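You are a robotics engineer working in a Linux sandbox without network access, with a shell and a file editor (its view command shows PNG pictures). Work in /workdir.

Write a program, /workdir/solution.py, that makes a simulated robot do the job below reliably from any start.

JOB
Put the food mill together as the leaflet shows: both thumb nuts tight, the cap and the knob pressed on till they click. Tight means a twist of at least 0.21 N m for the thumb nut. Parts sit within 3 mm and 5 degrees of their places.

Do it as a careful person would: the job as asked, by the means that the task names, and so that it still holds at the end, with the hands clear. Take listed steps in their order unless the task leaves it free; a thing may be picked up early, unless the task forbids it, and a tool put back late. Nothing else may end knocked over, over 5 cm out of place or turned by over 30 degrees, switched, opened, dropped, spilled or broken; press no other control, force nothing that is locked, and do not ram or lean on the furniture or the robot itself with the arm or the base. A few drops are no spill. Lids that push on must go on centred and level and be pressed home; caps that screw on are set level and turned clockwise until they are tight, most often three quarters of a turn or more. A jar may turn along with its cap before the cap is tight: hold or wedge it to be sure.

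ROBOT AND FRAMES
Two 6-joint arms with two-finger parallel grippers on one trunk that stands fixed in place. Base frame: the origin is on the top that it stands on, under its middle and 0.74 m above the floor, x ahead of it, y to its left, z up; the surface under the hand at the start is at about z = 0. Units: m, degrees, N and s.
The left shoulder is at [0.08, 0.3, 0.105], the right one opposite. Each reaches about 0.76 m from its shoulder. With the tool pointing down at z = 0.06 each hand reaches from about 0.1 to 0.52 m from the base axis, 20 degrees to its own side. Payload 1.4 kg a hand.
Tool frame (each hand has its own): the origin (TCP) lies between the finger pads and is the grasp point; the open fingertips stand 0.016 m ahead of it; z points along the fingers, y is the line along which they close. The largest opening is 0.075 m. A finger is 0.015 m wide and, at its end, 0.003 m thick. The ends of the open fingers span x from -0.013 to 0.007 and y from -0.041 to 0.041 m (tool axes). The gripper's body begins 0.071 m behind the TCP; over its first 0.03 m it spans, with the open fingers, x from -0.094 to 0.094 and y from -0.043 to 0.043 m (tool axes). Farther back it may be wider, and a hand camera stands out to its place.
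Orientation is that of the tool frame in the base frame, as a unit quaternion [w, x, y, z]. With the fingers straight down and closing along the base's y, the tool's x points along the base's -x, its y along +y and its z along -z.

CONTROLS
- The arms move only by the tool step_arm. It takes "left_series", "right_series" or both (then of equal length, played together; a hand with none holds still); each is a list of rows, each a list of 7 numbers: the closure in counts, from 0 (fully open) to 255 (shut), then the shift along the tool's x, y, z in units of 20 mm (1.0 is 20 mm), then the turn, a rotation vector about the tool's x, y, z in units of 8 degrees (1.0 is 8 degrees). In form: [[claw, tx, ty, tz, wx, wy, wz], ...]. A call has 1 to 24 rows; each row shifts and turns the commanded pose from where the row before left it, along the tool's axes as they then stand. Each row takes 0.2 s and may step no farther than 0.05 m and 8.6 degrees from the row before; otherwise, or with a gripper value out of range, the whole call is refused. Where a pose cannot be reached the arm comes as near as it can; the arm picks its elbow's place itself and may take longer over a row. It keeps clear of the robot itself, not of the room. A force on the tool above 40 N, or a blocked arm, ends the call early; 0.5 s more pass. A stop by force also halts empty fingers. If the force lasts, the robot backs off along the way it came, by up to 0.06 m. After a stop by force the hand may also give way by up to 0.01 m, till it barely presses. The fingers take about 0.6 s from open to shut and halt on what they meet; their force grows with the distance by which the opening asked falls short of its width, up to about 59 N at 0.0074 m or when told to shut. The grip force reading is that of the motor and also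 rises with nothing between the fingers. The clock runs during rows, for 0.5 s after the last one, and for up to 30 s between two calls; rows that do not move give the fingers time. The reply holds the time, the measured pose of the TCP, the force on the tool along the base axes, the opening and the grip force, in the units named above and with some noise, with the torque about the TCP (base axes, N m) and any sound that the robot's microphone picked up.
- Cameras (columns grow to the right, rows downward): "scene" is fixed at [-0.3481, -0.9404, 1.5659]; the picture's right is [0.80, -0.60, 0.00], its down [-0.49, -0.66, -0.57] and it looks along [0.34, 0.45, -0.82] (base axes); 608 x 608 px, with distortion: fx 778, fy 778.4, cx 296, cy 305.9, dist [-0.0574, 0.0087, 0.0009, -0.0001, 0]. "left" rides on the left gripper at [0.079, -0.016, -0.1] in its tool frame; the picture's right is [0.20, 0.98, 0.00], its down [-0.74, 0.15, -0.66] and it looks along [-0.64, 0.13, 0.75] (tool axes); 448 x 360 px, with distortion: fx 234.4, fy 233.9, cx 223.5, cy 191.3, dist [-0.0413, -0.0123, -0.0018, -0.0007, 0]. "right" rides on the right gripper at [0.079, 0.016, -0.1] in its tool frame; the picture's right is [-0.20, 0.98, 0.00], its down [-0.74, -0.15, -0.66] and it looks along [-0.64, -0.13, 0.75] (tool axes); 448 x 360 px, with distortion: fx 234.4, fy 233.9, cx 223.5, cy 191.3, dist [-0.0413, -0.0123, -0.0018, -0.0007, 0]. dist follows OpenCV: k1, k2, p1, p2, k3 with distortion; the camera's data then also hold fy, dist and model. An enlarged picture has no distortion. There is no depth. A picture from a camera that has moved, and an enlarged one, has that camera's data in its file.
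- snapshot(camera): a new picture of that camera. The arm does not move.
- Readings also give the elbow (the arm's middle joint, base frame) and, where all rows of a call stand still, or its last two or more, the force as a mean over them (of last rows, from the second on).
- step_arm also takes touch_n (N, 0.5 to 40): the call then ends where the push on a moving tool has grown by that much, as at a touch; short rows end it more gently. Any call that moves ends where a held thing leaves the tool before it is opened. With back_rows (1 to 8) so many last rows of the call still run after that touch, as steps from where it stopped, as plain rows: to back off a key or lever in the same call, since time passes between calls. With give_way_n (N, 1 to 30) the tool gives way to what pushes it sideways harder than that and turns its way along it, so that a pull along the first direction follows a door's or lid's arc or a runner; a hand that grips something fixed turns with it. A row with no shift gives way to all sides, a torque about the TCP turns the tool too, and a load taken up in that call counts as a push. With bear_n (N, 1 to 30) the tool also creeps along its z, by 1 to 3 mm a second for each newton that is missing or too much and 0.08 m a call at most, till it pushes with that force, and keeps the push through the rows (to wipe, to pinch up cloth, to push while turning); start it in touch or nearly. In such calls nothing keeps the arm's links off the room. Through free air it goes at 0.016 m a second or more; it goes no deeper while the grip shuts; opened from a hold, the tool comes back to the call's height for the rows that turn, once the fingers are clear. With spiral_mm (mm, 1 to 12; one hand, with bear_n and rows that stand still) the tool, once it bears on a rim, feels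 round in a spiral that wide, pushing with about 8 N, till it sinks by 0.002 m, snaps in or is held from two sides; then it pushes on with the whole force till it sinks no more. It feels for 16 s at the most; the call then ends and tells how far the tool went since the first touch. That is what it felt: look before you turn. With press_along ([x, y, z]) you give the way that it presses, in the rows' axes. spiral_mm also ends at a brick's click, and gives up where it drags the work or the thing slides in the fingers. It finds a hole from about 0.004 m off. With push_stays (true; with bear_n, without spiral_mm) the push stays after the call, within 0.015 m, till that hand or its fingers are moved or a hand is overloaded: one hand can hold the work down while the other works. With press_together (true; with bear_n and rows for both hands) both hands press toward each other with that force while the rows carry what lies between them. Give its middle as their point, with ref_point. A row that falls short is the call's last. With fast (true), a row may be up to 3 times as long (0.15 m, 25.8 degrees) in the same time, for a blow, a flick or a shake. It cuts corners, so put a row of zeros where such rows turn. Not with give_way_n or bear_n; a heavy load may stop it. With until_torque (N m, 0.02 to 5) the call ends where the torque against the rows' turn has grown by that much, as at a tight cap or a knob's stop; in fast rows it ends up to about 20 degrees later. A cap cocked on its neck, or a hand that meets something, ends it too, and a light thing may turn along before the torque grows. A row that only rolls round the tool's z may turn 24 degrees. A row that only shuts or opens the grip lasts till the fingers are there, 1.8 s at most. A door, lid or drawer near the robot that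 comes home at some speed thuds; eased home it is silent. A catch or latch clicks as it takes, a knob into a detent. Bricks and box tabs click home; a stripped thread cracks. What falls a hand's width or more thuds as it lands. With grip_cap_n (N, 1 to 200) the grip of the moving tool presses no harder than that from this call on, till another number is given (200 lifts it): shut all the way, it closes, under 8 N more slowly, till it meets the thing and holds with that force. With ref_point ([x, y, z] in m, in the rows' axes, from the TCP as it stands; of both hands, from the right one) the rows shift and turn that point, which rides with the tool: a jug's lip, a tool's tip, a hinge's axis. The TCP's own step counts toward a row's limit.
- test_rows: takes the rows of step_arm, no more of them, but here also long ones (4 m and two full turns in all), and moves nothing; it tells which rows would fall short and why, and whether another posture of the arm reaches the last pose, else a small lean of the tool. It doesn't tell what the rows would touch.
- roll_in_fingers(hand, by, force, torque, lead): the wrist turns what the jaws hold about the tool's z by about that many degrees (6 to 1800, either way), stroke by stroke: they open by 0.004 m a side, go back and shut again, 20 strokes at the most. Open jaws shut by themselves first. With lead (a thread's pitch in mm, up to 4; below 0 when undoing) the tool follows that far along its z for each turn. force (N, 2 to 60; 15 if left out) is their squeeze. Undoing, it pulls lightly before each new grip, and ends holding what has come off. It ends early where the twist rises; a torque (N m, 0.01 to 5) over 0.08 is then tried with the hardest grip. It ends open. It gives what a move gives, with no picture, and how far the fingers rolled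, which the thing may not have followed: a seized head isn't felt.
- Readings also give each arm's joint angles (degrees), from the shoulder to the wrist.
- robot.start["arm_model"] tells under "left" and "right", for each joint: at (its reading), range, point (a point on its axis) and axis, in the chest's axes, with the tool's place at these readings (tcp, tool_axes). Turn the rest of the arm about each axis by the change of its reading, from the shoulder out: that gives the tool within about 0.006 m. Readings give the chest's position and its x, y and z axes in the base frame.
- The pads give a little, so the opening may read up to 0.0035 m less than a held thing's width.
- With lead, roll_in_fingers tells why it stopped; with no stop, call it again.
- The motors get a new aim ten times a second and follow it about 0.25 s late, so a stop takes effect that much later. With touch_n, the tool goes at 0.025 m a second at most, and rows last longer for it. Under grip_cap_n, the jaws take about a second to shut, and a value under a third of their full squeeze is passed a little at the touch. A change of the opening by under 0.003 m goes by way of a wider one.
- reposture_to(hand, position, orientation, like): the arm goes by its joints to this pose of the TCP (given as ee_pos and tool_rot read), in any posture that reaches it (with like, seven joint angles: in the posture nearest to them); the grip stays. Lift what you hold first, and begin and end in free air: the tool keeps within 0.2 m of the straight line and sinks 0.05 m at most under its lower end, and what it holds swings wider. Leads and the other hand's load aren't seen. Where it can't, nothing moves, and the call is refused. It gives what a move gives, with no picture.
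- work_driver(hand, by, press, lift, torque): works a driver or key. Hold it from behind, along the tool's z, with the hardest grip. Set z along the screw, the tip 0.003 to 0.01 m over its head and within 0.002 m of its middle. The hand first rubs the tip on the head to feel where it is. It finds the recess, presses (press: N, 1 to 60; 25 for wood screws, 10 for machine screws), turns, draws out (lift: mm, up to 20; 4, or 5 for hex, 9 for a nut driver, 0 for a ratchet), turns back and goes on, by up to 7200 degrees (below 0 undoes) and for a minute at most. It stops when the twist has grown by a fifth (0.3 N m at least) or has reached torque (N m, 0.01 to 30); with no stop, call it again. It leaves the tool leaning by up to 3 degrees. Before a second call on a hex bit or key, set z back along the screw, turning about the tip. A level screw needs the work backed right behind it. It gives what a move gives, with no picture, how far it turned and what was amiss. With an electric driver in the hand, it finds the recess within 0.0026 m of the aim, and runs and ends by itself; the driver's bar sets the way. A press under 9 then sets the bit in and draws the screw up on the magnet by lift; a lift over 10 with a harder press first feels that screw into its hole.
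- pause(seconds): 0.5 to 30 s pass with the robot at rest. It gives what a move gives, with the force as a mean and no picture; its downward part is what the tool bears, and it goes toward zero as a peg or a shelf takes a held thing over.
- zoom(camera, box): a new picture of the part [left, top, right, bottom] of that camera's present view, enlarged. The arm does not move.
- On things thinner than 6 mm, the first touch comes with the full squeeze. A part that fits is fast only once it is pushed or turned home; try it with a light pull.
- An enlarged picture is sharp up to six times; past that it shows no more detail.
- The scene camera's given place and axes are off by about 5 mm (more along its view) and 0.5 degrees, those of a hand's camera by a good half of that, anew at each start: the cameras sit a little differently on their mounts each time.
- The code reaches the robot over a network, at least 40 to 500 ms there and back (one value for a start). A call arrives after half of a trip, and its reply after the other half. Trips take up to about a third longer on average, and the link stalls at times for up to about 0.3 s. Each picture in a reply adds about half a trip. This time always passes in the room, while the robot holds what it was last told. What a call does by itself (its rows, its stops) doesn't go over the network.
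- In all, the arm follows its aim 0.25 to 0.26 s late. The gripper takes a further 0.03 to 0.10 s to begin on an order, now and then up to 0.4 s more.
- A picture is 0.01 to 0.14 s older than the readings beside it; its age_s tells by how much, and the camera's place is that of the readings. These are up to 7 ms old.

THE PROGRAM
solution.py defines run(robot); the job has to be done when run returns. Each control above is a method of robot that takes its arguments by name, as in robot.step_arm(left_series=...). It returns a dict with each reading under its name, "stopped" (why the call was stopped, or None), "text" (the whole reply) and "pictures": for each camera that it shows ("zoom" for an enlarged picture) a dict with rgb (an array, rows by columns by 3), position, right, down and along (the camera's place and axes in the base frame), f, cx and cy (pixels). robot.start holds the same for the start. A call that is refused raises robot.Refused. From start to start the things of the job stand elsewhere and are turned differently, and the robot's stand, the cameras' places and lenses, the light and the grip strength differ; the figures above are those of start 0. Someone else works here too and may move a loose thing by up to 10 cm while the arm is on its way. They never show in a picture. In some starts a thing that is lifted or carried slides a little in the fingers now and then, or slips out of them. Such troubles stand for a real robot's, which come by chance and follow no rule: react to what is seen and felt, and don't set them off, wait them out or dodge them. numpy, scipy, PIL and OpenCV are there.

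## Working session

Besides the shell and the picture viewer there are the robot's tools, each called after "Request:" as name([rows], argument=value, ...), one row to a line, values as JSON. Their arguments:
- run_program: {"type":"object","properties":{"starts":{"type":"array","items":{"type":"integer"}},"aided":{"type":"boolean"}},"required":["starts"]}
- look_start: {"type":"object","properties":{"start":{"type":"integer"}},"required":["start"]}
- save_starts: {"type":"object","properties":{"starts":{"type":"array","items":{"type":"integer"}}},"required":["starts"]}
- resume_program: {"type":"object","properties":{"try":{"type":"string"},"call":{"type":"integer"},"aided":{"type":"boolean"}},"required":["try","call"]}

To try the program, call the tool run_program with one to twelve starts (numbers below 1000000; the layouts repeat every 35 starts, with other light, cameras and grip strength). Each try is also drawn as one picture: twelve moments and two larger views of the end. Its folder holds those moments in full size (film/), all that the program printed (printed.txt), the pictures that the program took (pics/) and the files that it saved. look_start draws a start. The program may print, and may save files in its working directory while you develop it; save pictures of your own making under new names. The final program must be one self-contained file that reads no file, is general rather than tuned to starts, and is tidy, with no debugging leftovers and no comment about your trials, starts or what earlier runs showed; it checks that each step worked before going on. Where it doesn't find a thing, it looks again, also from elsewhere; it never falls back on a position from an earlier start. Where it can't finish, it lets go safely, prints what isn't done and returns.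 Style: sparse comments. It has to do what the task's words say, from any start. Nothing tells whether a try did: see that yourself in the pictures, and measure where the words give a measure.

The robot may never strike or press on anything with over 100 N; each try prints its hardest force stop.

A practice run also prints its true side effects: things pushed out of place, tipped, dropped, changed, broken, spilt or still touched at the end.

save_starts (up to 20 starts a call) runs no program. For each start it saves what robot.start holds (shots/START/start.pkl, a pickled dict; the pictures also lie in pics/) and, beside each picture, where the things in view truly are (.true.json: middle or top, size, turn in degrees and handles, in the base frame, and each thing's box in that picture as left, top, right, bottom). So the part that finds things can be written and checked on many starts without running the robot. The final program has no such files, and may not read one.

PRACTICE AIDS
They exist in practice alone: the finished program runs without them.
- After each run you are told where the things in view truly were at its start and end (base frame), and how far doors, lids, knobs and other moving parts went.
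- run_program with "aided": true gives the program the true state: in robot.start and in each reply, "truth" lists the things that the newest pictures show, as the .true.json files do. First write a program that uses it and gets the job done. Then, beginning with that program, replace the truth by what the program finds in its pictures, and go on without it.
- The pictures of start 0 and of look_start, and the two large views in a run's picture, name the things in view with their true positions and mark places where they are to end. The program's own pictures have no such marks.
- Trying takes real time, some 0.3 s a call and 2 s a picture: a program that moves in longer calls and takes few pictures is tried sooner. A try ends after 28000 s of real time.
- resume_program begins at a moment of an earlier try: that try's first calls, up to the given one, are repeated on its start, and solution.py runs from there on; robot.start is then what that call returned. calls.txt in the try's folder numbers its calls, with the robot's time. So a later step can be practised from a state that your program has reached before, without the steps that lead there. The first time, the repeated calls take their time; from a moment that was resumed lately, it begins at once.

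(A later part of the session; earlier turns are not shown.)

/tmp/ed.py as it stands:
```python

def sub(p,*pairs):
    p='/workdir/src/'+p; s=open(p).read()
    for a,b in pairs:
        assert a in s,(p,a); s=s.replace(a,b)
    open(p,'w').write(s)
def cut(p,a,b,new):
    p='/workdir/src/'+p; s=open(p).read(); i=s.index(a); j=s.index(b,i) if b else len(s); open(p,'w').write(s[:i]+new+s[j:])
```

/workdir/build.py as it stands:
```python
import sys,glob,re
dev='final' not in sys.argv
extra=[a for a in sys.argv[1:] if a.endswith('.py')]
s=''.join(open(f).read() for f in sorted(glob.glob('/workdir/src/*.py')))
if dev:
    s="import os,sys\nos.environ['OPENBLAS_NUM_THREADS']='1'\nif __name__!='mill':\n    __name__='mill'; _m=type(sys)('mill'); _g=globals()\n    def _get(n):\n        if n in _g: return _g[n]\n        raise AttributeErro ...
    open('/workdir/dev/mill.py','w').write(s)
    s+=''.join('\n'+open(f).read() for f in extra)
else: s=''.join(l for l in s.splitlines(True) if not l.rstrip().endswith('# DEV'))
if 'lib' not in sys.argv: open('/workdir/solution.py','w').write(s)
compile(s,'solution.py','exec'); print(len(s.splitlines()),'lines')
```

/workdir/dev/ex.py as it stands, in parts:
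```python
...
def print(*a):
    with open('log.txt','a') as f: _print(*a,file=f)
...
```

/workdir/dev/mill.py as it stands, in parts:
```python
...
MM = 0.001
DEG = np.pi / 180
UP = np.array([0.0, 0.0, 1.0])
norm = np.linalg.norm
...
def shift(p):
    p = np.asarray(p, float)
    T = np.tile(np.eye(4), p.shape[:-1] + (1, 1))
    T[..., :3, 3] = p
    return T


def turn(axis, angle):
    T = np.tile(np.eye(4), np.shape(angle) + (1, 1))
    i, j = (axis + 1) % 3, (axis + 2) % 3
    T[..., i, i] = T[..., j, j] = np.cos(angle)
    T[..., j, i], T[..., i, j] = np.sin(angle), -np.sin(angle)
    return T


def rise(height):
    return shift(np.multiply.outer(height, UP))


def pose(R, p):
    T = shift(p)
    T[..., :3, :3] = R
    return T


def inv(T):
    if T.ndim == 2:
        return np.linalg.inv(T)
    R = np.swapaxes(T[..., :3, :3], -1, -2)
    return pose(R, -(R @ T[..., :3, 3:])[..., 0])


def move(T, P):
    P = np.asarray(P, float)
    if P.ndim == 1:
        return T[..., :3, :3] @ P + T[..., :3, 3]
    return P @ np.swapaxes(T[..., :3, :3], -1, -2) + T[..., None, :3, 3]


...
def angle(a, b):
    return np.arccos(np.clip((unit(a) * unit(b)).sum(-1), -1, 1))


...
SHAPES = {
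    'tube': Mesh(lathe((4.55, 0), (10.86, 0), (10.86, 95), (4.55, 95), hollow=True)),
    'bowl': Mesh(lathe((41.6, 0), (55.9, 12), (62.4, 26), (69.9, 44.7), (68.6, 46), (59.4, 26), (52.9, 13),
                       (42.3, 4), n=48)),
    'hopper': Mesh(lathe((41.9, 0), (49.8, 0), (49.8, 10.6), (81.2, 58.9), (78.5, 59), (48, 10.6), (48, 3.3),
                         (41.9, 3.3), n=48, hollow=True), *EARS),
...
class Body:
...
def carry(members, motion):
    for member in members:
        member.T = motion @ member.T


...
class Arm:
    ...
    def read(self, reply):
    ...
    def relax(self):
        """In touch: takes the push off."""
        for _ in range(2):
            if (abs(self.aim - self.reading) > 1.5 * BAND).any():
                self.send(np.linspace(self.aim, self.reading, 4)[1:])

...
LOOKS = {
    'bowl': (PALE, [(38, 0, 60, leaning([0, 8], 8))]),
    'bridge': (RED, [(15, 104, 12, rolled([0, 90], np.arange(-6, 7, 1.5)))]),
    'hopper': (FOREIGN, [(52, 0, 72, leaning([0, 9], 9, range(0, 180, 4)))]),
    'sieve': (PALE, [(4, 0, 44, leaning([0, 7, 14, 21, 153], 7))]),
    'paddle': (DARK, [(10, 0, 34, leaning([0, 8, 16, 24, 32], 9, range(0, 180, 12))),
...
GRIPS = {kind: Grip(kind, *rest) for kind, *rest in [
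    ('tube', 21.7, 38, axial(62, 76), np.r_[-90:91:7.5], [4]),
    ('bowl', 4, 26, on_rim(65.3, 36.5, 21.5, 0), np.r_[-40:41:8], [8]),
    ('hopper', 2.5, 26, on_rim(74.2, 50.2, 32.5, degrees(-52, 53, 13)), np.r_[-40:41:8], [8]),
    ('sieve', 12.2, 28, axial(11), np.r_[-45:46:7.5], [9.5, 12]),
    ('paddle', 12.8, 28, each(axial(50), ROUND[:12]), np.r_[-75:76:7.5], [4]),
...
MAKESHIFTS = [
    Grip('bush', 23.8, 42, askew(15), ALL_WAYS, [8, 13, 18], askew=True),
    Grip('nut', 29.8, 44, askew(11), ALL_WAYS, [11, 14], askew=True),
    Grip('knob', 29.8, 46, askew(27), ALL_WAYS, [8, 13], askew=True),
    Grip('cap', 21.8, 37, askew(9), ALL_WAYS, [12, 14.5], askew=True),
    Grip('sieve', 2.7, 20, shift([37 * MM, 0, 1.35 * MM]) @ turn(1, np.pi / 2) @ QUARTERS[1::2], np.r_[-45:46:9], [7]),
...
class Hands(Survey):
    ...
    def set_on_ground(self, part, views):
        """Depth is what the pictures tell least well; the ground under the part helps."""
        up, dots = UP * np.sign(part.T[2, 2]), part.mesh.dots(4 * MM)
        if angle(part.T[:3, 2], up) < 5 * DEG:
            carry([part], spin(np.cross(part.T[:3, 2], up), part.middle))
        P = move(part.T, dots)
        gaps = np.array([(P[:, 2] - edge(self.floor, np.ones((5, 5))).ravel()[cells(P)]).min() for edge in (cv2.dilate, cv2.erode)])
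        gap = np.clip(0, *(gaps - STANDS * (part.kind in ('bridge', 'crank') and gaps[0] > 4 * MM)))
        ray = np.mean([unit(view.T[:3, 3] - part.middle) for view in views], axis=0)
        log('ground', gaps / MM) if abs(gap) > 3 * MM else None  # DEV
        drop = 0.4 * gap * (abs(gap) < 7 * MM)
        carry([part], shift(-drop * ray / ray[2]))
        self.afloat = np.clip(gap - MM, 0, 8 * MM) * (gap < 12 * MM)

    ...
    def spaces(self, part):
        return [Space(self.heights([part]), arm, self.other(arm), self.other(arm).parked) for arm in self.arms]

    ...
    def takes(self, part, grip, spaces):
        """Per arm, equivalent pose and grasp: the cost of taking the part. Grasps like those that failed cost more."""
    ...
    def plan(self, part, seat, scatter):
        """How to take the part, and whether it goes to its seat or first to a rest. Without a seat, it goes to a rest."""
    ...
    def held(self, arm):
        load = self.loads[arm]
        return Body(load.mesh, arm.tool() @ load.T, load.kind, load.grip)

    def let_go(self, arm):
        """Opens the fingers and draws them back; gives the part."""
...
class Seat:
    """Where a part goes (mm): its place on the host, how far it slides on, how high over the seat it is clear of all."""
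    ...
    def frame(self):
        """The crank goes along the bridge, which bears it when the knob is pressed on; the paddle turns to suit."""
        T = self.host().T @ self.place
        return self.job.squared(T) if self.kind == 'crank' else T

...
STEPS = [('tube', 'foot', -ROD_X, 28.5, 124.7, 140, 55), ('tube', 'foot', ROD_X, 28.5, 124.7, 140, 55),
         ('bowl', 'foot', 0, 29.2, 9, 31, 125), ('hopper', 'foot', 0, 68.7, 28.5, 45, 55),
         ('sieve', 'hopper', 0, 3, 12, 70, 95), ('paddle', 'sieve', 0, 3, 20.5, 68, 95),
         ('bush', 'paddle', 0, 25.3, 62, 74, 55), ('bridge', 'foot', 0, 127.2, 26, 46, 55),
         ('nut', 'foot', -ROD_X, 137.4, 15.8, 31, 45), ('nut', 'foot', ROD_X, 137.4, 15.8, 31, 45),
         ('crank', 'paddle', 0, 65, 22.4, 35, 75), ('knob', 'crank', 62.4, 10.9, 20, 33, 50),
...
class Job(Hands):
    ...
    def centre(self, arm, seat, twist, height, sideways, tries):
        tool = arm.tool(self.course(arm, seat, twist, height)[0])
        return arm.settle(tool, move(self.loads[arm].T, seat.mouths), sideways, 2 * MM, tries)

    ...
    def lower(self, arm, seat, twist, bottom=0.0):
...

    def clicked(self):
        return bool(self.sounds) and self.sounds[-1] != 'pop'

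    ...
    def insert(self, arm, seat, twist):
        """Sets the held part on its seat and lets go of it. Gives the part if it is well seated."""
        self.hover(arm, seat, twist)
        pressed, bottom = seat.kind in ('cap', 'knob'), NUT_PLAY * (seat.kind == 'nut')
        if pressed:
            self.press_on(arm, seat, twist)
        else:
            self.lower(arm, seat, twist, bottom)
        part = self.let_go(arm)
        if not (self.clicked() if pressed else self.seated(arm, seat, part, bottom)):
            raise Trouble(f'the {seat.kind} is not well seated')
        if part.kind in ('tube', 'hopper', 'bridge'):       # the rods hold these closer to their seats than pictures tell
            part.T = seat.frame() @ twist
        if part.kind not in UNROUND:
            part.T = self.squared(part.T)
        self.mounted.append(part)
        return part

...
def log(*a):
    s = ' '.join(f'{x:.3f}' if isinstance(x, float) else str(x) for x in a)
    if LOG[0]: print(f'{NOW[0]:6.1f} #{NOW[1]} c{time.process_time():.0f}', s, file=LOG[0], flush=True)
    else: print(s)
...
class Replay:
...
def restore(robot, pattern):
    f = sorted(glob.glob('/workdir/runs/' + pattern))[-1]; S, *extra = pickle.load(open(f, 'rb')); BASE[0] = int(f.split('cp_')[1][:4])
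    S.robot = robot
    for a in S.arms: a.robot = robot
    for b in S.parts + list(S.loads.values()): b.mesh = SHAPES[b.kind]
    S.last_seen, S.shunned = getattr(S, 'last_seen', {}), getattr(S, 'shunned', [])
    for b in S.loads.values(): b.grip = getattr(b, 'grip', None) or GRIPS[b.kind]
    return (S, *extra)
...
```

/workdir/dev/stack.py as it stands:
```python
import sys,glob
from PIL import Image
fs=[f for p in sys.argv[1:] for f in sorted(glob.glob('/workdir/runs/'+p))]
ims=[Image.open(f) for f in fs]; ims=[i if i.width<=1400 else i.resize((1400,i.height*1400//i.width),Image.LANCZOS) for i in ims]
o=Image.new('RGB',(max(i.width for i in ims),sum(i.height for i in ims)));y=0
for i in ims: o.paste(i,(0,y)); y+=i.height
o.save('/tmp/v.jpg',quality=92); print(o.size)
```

```bash
cd /workdir; cat src/80_grips.py; python dev/stack.py '027_start228/fits/0916*' '027_start228/fits/1028*' '027_start228/fits/1128*'; ls runs/027_start228 runs/027_start223 | tr '\n' ' '
```

```text
# ---------------------------------------------------------------- ways to hold the parts

class Grip:
    """A family of grasps (tool poses in the part's frame). Lengths are given in mm and angles in degrees.

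    steep: the largest pitch at which the part can be set on its seat. hinge: the part's axis to tip it about.
    """

    def __init__(self, kind, width, opening, frames, pitches, aheads, steep=90, hinge=1, askew=False):
        self.kind, self.width, self.opening, self.hinge, self.askew = kind, width * MM, opening * MM, hinge, askew
        self.narrow = self.width + (7 + 3 * askew) * MM       # the least opening that goes round the part
        pitch, ahead = (np.tile(a.ravel(), len(frames)) for a in np.meshgrid(pitches, aheads))
        grasps = np.repeat(frames, len(pitch) // len(frames), 0) @ DOWN @ turn(1, pitch * DEG) @ rise(-ahead * MM)
        grasps = grasps @ shift([4 * MM * askew, 0, 0])
        hand, near = gripper(opening, 1).dots(6 * MM), cKDTree(SHAPES[kind].dots(3 * MM))
        free = near.query(move(grasps, hand), distance_upper_bound=0.01)[0].min(1) > 2 * MM
        self.grasps, pitch = grasps[free], abs(pitch[free])
        self.costs = np.minimum(pitch, 180 - pitch) / 40 + (ahead[free] - min(aheads)) / 8 + 8 * askew * abs(self.grasps[:, 2, 1])
        self.seat_costs = np.where(pitch <= steep, 2 * pitch / steep, np.inf)

    def holds(self, width):
        return max(self.width - 5 * MM, 1.1 * MM) < width < self.width + (3.5 + 7 * self.askew) * MM

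    def only(self, chosen):
        few = copy.copy(self)
        few.grasps = self.grasps[chosen]
        return few


def axial(*heights):
    return rise(np.multiply(heights, MM))


def on_rim(radius, height, slope, bearings):
    at = shift([0, radius * MM, height * MM]) @ turn(0, -slope * DEG)
    return each(turn(2, bearings), each(at, HALVES) @ shift([-3 * MM, 0, 0]))


def along(xs, height, rolls=(0,)):
    return each(shift([[x * MM, 0, height * MM] for x in xs]), each(turn(0, np.multiply(rolls, DEG)), HALVES))


def askew(height):
    return axial(height) @ turn(0, np.array([-25, -13, 0, 13, 25]) * DEG)


def reversible(turns, length):
    return np.vstack([turns, each(rise(length * MM) @ turn(0, np.pi), turns)])


ROUND, HALVES, QUARTERS = (turn(2, degrees(0, 360, step)) for step in (15, 180, 90))
ALL_WAYS = np.r_[-180:180:7.5]
UNROUND = {'hopper': HALVES, 'paddle': HALVES, 'bridge': reversible(HALVES, 10), 'crank': ROUND[:1]}
SYMMETRIES = {**dict.fromkeys(SHAPES, ROUND), 'tube': reversible(ROUND, 95), 'bush': reversible(ROUND, 27), **UNROUND}
GRIPS = {kind: Grip(kind, *rest) for kind, *rest in [
    ('tube', 21.7, 38, axial(62, 76), np.r_[-90:91:7.5], [4]),
    ('bowl', 4, 26, on_rim(65.3, 36.5, 21.5, 0), np.r_[-40:41:8], [8]),
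    ('hopper', 2.5, 26, on_rim(74.2, 50.2, 32.5, degrees(-52, 53, 13)), np.r_[-40:41:8], [8]),
    ('sieve', 12.2, 28, axial(11), np.r_[-45:46:7.5], [9.5, 12]),
    ('paddle', 12.8, 28, each(axial(50), ROUND[:12]), np.r_[-75:76:7.5], [4]),
    ('bush', 23.8, 38, axial(15), np.r_[-90:91:7.5], [4, 7, 10]),
    ('bridge', 27.7, 44, along([0, -25, 25], 5), np.r_[-35:36:5], [5, 8, 13]),
    ('nut', 29.8, 44, axial(11), np.r_[ALL_WAYS, -4, 4, -11, 11], [7, 9.5, 12], 11),
    ('crank', 24.2, 38, along([28], 5.5), np.r_[-35:36:5], [6, 9, 12.5]),
    ('knob', 29.8, 44, axial(27), ALL_WAYS, [4, 8], 53),
    ('cap', 21.8, 36, axial(8), ALL_WAYS, [8, 10, 12.5], 53)]}
# Grips that only serve to set a part down again: out of a tight spot, or right side up.
MAKESHIFTS = [
    Grip('bush', 23.8, 42, askew(15), ALL_WAYS, [8, 13, 18], askew=True),
    Grip('nut', 29.8, 44, askew(11), ALL_WAYS, [11, 14], askew=True),
    Grip('knob', 29.8, 46, askew(27), ALL_WAYS, [8, 13], askew=True),
    Grip('cap', 21.8, 37, askew(9), ALL_WAYS, [12, 14.5], askew=True),
    Grip('sieve', 2.7, 20, shift([37 * MM, 0, 1.35 * MM]) @ turn(1, np.pi / 2) @ QUARTERS[1::2], np.r_[-45:46:9], [7]),
    Grip('paddle', 12.8, 28, each(axial(50), ROUND[:12]), [-90, -82, 82, 90], [4]),
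    Grip('bridge', 27.7, 44, along([-95, -70, 70, 95], 5), np.r_[-35:36:7], [5, 8, 13]),
    Grip('bridge', 10, 28, along([-70, -25, 25, 70], 5, [-90, 90]), np.r_[-30:31:10], [6], hinge=0),
    Grip('crank', 10.9, 28, along([28], 5.5, [-90, 90]), np.r_[-30:31:10], [7], hinge=0),
    Grip('crank', 24.2, 38, along([28], 5.5, [180]), np.r_[-40:41:10], [7, 11], hinge=0)]
# From how far tipped a part that is let go falls onto its base (degrees).
RIGHTING = dict(tube=0, bowl=0, hopper=0, sieve=60, paddle=45, bush=20, bridge=52, nut=20, crank=50, knob=15, cap=24)


def equivalents(part):
    T = part.T
    if part.kind not in UNROUND and abs(T[2, 2]) < 0.99:
        T = T @ turn(2, np.arctan2(T[2, 1], T[2, 0]))
    return each(T, SYMMETRIES[part.kind])


def rate(space, grip, poses, travel=0.012, most_lean=6, wary=None):
    """Per pose of a part and grasp: how awkward it is to hold it there and raise it; inf where that cannot be done."""
    arm, bridge = space.arm, grip.kind == 'bridge'
    tools, pivots = each(poses, grip.grasps), np.repeat(poses, len(grip.grasps), 0)
    q, costs, k = np.zeros((len(tools), 6)), np.zeros(len(tools)), np.flatnonzero(tools[:, 2, 2] < -0.4)
    q[k] = arm.solve(tools[k])
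    k = k[arm.leeway(q[k]) > 1]
    gaps = space.from_robot(q[k], grip.opening)
    costs[k] = 60 * np.maximum(0.04 - gaps, 0) + 400 * np.maximum(0.012 - gaps, 0)
    k, hand = k[gaps > MM], arm.hand(grip.opening).dots(9 * MM)
    k = k[space.over(tools[k], arm.hand(grip.narrow).dots(9 * MM), 2 * MM) > MM]
    for stop, most, weight in ((rise(travel + 3 * MM) @ tools, most_lean, 0.5), (tools @ rise(-0.02), 12, 0),
                               (tools @ rise(-0.045), 20, 0)):
        about = pivots[k, :3, 3] + travel * UP if weight else stop[k, :3, 3]
        there, leans = arm.lean(stop[k], about, most, pivots[k, :3, 0] if weight and bridge else None)
        ok = np.isfinite(leans)
        ok[ok] = space.clear(there[ok], 2 * MM, grip.narrow, under=MM)
        k = k[ok]
        costs[k] += weight * leans[ok] + 2 / (2 + arm.leeway(there[ok]))
    costs[k] += 8 / (2 + arm.leeway(q[k])) + abs(q[k, 4:]) @ [0.8, 0.3]
    costs[k] += 25 * np.maximum(norm(tools[k, :2, 3] - arm.base[:2], axis=1) - 0.45, 0)
    for margin, penalty in ((2, 2.5), (4, 1.2), (6, 0.6), (10, 0.3)):
        costs[k] += penalty * (space.over(tools[k], hand, margin * MM) < MM)
    if wary:
        costs[k] += 100 * np.maximum(-wary.over(tools[k], hand, 4 * MM), 0)
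    out = np.full(len(tools), np.inf)
    out[k] = costs[k]
    return out.reshape(len(poses), -1)
(1344, 1074)
runs/027_start223: calls.txt cp_0100_step_.pkl cp_0143_step0.pkl cp_0176_hover_tube.pkl cp_0194_step1.pkl cp_0223_hover_tube.pkl cp_0239_step2.pkl cp_0271_hover_bowl.pkl cp_0286_step3.pkl cp_0319_hover_hopper.pkl cp_0351_step4.pkl cp_0383_hover_sieve.pkl cp_0396_step5.pkl cp_0431_hover_paddle.pkl cp_0447_step6.pkl cp_0481_hover_bush.pkl cp_0497_step7.pkl cp_0532_hover_bridge.pkl cp_0688_hover_bridge.pkl cp_0882_hover_bridge.pkl cp_0917_step8.pkl cp_0951_hover_nut.pkl cp_1107_hover_nut.pkl film.png fits log.txt marks.pkl printed.txt solution.py tape.pkl  runs/027_start228: calls.txt film.png fits log.txt marks.pkl printed.txt solution.py tape.pkl 
```

View /tmp/v.jpg

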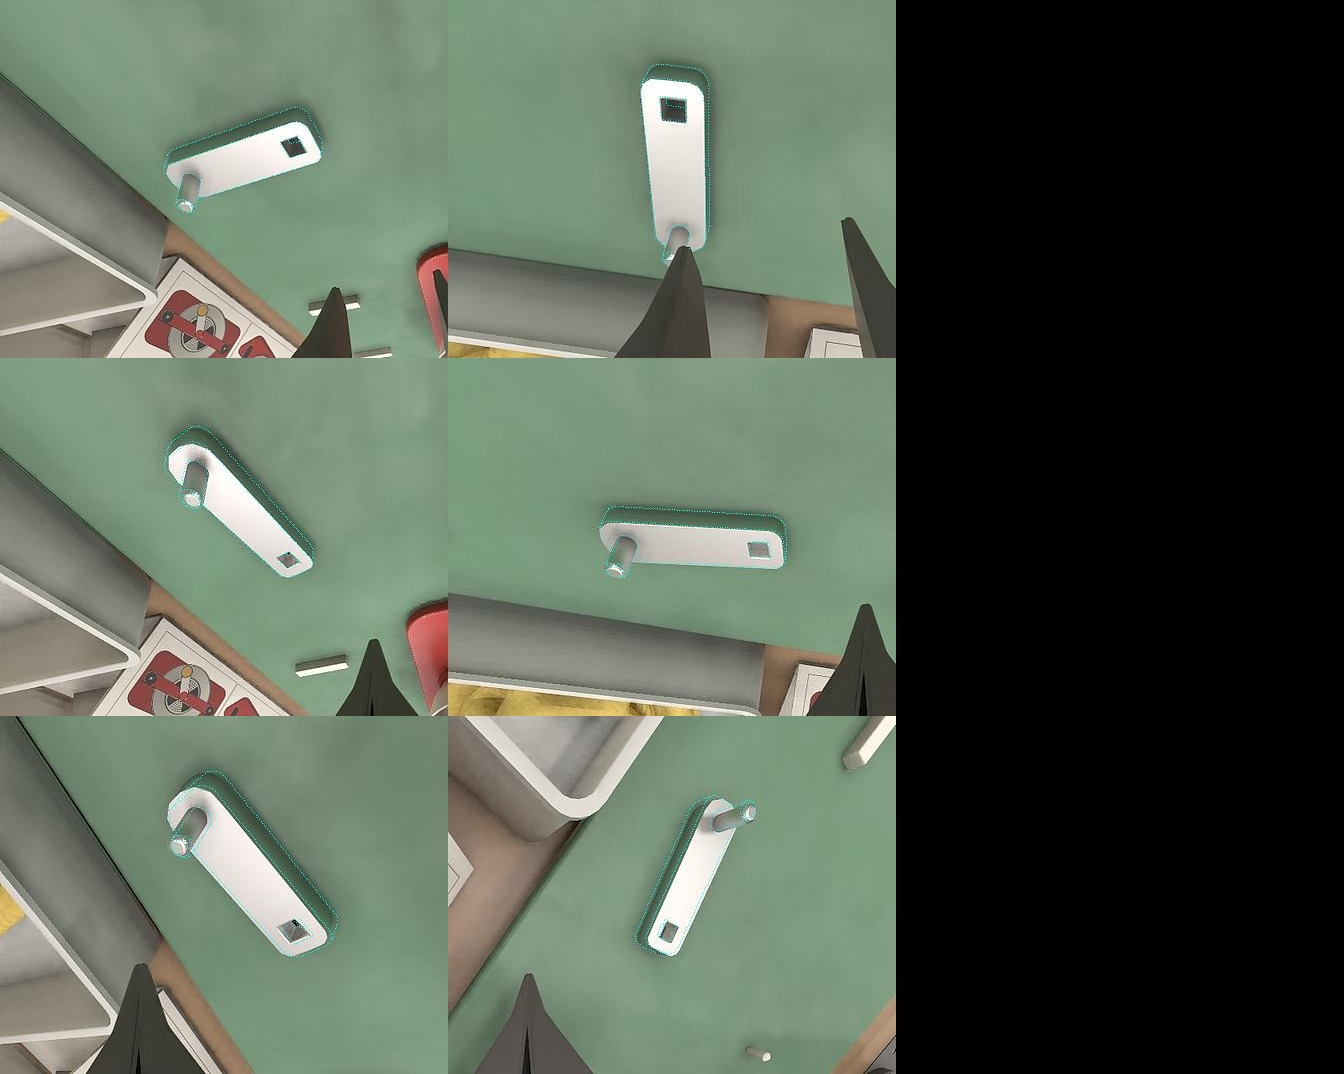

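```bash
cd /workdir; sed -n '/^LOOKS/,/^$/p' src/70_survey.py | head -30; cat > /tmp/flat.py <<'EOF'
import sys; sys.path.insert(0,'/workdir/dev')
from mill import *
import mill
R=Replay('027_start223'); S=restore(R,'027_start223/cp_0917_step8.pkl')[0]
mill.log=lambda *a:None
S.parts=[b for b in S.parts if b in S.mounted]
for kind in sys.argv[1:]:
  for w,way in enumerate(LOOKS[kind][1]):
    A=way[3]
    for A0 in A[::max(1,len(A)//2)][:2]:
      res=[]
      for sink in (1,0,-1,-2):
        b=Body(SHAPES[kind],pose(A0[:3,:3],[0,0,0]),kind); carry([b],shift(np.array([0.38,-0.27,0])-b.middle))
        carry([b],rise(0.016+sink*MM-move(b.T,b.mesh.points)[:,2].min())); S.parts.append(b); S.afloat=0; S.squeeze=b.middle; S.shunned=[]
        sp=S.spaces(b)
        res.append([round(float(S.takes(b,g,sp).min()),1) for g in [GRIPS[kind]]+[g for g in MAKESHIFTS if g.kind==kind]])
        S.parts.remove(b)
      print(kind,w,'tilt',round(float(angle(b.T[:3,2],UP)/DEG)),res,flush=True)
EOF
(timeout 170 python /tmp/flat.py tube crank bridge sieve paddle > /tmp/f1.txt 2>&1 &) ; timeout 170 python /tmp/flat.py bush nut knob cap > /tmp/f2.txt 2>&1; sleep 3; cat /tmp/f1.txt /tmp/f2.txt
```

```text
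LOOKS = {
    'bowl': (PALE, [(38, 0, 60, leaning([0, 8], 8))]),
    'bridge': (RED, [(15, 104, 12, rolled([0, 90], np.arange(-6, 7, 1.5)))]),
    'hopper': (FOREIGN, [(52, 0, 72, leaning([0, 9], 9, range(0, 180, 4)))]),
    'sieve': (PALE, [(4, 0, 44, leaning([0, 7, 14, 21, 153], 7))]),
    'paddle': (DARK, [(10, 0, 34, leaning([0, 8, 16, 24, 32], 9, range(0, 180, 12))),
                      (28, 0, 22, each(turn(2, degrees(0, 360, 8)), turn(1, 115 * DEG) @ turn(2, degrees(21, -30, -23))))]),
    'tube': (DARK, [(60, 0, 10, leaning([0])), (11, 38, 10, turn(2, degrees(-10, 11, 4)) @ turn(1, np.pi / 2))]),
    'crank': (PALE, [(18, 30, 11, rolled([0, 90, -90], np.r_[-15:16:5, 165:196:5]))]),
    'knob': (TAN, [(20, 0, 12, leaning([0, 79, 92, 180]))]),
    'bush': (PALE, [(26, 0, 11, leaning([0])), (14, 0, 12, leaning([35, 90]))]),
    'nut': (DARK, [(10, 0, 12, leaning([0, 18, 35, 90, 145, 180], 18))]),
    'cap': (RED, [(9, 0, 10, leaning([0, 35, 90, 180], 20))]),
}
FLIPS = {kind: rise(z * MM) @ DOWN @ rise(-z * MM) for kind, z in dict(nut=11, cap=8, knob=26).items()}       # look-alike poses
COUNTS = {kind: 2 if kind in ('tube', 'nut') else 1 for kind in LOOKS}

tube 0 tilt 0 [[0.7], [0.7], [0.7], [0.7]]
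tube 1 tilt 90 [[inf], [inf], [inf], [inf]]
tube 1 tilt 90 [[inf], [inf], [inf], [inf]]
crank 0 tilt 0 [[1.4, inf, inf], [1.4, inf, inf], [1.3, inf, inf], [inf, inf, inf]]
crank 0 tilt 0 [[1.4, inf, inf], [1.4, inf, inf], [1.4, inf, inf], [inf, inf, inf]]
bridge 0 tilt 0 [[1.5, 1.5, inf], [1.5, 1.5, inf], [1.5, 1.5, inf], [inf, inf, inf]]
bridge 0 tilt 90 [[inf, inf, 0.4], [inf, inf, 0.4], [inf, inf, 0.4], [inf, inf, 0.4]]
sieve 0 tilt 0 [[0.8, inf], [0.8, inf], [0.8, inf], [0.8, inf]]
sieve 0 tilt 21 [[0.8, inf], [0.8, inf], [0.8, inf], [0.8, inf]]
paddle 0 tilt 0 [[0.6, inf], [0.6, inf], [0.6, inf], [0.6, inf]]
paddle 0 tilt 24 [[0.4, inf], [0.4, inf], [0.4, inf], [0.4, inf]]
paddle 1 tilt 115 [[inf, inf], [inf, inf], [inf, inf], [inf, inf]]
paddle 1 tilt 115 [[2.4, 2.6], [2.4, 2.6], [2.4, 2.6], [2.4, 7.3]]
bush 0 tilt 0 [[0.5, 0.5], [0.5, 0.5], [0.5, 0.5], [0.5, 0.5]]
bush 1 tilt 35 [[1.4, 1.4], [1.4, 1.4], [1.4, 1.4], [1.4, 1.4]]
bush 1 tilt 90 [[3.0, 2.7], [3.0, 2.7], [3.3, 2.7], [3.4, 2.7]]
nut 0 tilt 0 [[0.5, 0.5], [0.5, 0.5], [0.5, 0.5], [0.8, 0.5]]
nut 0 tilt 90 [[2.5, 2.5], [2.5, 2.5], [2.5, 2.6], [2.5, 2.6]]
knob 0 tilt 0 [[0.5, 0.5], [0.5, 0.5], [0.5, 0.5], [0.5, 0.5]]
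knob 0 tilt 92 [[1.6, 1.6], [1.6, 1.7], [1.6, 1.7], [2.1, 1.9]]
cap 0 tilt 0 [[0.5, 0.5], [0.7, 0.5], [0.7, 0.5], [1.0, 0.5]]
cap 0 tilt 90 [[2.6, 2.6], [2.7, 2.6], [2.8, 2.6], [3.1, 2.6]]
```

```bash
cd /workdir; python - <<'EOF'
exec(open('/tmp/ed.py').read())
sub('80_grips.py',("np.r_[-90:91:7.5], [4]),\n    ('bowl'","np.r_[-90:91:7.5], [4, 9, 13]),\n    ('bowl'"),
 ("np.r_[-35:36:5], [5, 8, 13])","np.r_[-35:36:5], [5, 8, 13, 15])"),("np.r_[-35:36:7], [5, 8, 13])","np.r_[-35:36:7], [5, 8, 13, 15])"),
 ("[6, 9, 12.5])","[6, 9, 12.5, 14.5])"),("np.r_[-40:41:10], [7, 11], hinge=0","np.r_[-40:41:10], [7, 11, 14], hinge=0"))
sub('85_hands.py',("self.afloat = np.clip(gap - MM, 0, 8 * MM) * (gap < 12 * MM)","self.afloat = (gap - drop) * (abs(gap) < 12 * MM)"))
sub('90_job.py',("""            self.lower(arm, seat, twist, bottom)
        part = self.let_go(arm)""","""            self.lower(arm, seat, twist, bottom)
        if seat.kind in ('paddle', 'bush'):
            self.true_up(arm, seat, twist)
        part = self.let_go(arm)"""),
("""    def clicked(self):""","""    def true_up(self, arm, seat, twist):
        \"\"\"With the part still in hand, draws the sieve and the paddle under it onto the mill's axis: they have some play.\"\"\"
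        off = (seat.frame() - self.foot.T)[:3, 3] * [1, 1, 0]
        log('true up', off / MM)  # DEV
        if norm(off) > 1.2 * MM:
            arm.relax()
            carry([b for b in self.mounted if b.kind in ('sieve', 'paddle')], shift(-off))
            self.centre(arm, seat, twist, MM, 0.4 * MM, 4)
            log('trued', move(inv(seat.frame()) @ self.held(arm).T, seat.mouths) / MM, arm.force)  # DEV

    def clicked(self):"""))
EOF
python build.py lib; cat > /tmp/flat2.py <<'EOF'
import sys; sys.path.insert(0,'/workdir/dev')
from mill import *
import mill
R=Replay('027_start223')
mill.log=lambda *a:None
for kind,cp,w in [x.split(':') for x in sys.argv[1:]]:
    S=restore(R,f'027_start223/cp_*_step{cp}.pkl')[0]; S.parts=[b for b in S.parts if b in S.mounted]; seat=Seat(S,*STEPS[int(cp)])
    A=LOOKS[kind][1][int(w)][3]
    for k,A0 in enumerate(A[:3] if kind=='paddle' else A[:1] if kind=='tube' else A[[3,10,17,24,31,38][:len(A)//7]] if kind=='crank' else A[[3]]):
      res=[]
      for yaw in (0,70,140,210,280):
        b=Body(SHAPES[kind],turn(2,yaw*DEG)@pose(A0[:3,:3],[0,0,0]),kind); carry([b],shift(np.array([0.38,-0.27,0])-b.middle))
        carry([b],rise(0.016-move(b.T,b.mesh.points)[:,2].min())); S.parts.append(b); S.afloat=0; S.shunned=[]
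        t=time.time(); p=S.plan(b,seat,0); res.append('None' if p is None else f'{p.cost:.0f}{"F" if p.final else "t"}({time.time()-t:.0f}s)')
        S.parts.remove(b)
      print(kind,k,'tilt',round(float(angle(b.T[:3,2],UP)/DEG)),res,flush=True)
EOF
(timeout 150 python /tmp/flat2.py tube:0:1 tube:1:1 crank:8:0 > /tmp/f1.txt 2>&1 &) ; timeout 150 python /tmp/flat2.py paddle:5:1 bridge:7:0 > /tmp/f2.txt 2>&1; sleep 3; cat /tmp/f1.txt /tmp/f2.txt
```

```text
2797 lines
tube 0 tilt 90 ['5F(1s)', '5F(1s)', '5F(1s)', '5F(1s)', '5F(1s)']
tube 0 tilt 90 ['5F(1s)', '5F(1s)', '6F(1s)', '5F(1s)', '5F(1s)']
crank 0 tilt 0 ['4F(1s)', '4F(1s)', '4F(1s)', '3F(1s)', '4F(1s)']
crank 1 tilt 90 ['36t(6s)', '36t(6s)', '36t(6s)', '36t(6s)', '36t(7s)']
crank 2 tilt 90 ['36t(6s)', '36t(7s)', '36t(6s)', '36t(7s)', '36t(7s)']
crank 3 tilt 0 ['3F(1s)', '4F(1s)', '4F(1s)', '4F(0s)', '4F(0s)']
crank 4 tilt 90 ['36t(6s)', '36t(6s)', '36t(5s)', '36t(6s)', '36t(9s)']
crank 5 tilt 90 ['36t(5s)', '36t(8s)', '36t(6s)', '36t(5s)', '36t(6s)']
paddle 0 tilt 115 ['None', '16t(4s)', '10t(2s)', '10t(2s)', '12t(2s)']
paddle 1 tilt 115 ['None', '13t(2s)', '10t(2s)', '9t(2s)', '12t(2s)']
paddle 2 tilt 115 ['None', '15t(6s)', '10t(1s)', '10t(1s)', '12t(1s)']
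bridge 0 tilt 90 ['36t(21s)', '36t(21s)', '36t(18s)', '36t(22s)', '36t(25s)']
```

```bash
cd /workdir; python - <<'EOF'
exec(open('/tmp/ed.py').read())
sub('80_grips.py',("[-90, -82, 82, 90], [4])","np.r_[-106:-81:8, 82:107:8], [4])"))
EOF
python build.py lib; timeout 100 python /tmp/flat2.py paddle:5:1; (timeout 200 python -u dev/dry.py 39 223 228 > /tmp/dry1.txt 2>&1 &); python build.py final; python -m pyflakes solution.py 2>&1 | head; sed -n '1,/^# -* .*picking up/p' solution.py | wc; awk 'length>135' solution.py | wc -l; grep -n "DEV\|log(\|mark(\|checkpoint\|keep_\|open(\|pickle\|truth\|true(" solution.py
```

```text
2797 lines
paddle 0 tilt 115 ['13t(2s)', '16t(4s)', '10t(1s)', '10t(1s)', '12t(2s)']
paddle 1 tilt 115 ['13t(2s)', '13t(2s)', '10t(2s)', '9t(2s)', '12t(2s)']
paddle 2 tilt 115 ['13t(2s)', '15t(8s)', '10t(2s)', '10t(2s)', '12t(2s)']
python3.13: No module named pyflakes
   1658   11368   86566
1
1205:    r, g, b = np.moveaxis(np.log(cv2.blur(rgb, (3, 3)).astype(np.float32) + 6), -1, 0)Traceback (most recent call last):
  File "/workdir/build.py", line 11, in <module>
    compile(s,'solution.py','exec'); print(len(s.splitlines()),'lines')
    ~~~~~~~^^^^^^^^^^^^^^^^^^^^^^^^
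  File "solution.py", line 2505
    arm.grip(0.05, grip_cap_n=200)
    ^^^
IndentationError: expected an indented block after 'except' statement on line 2504
```

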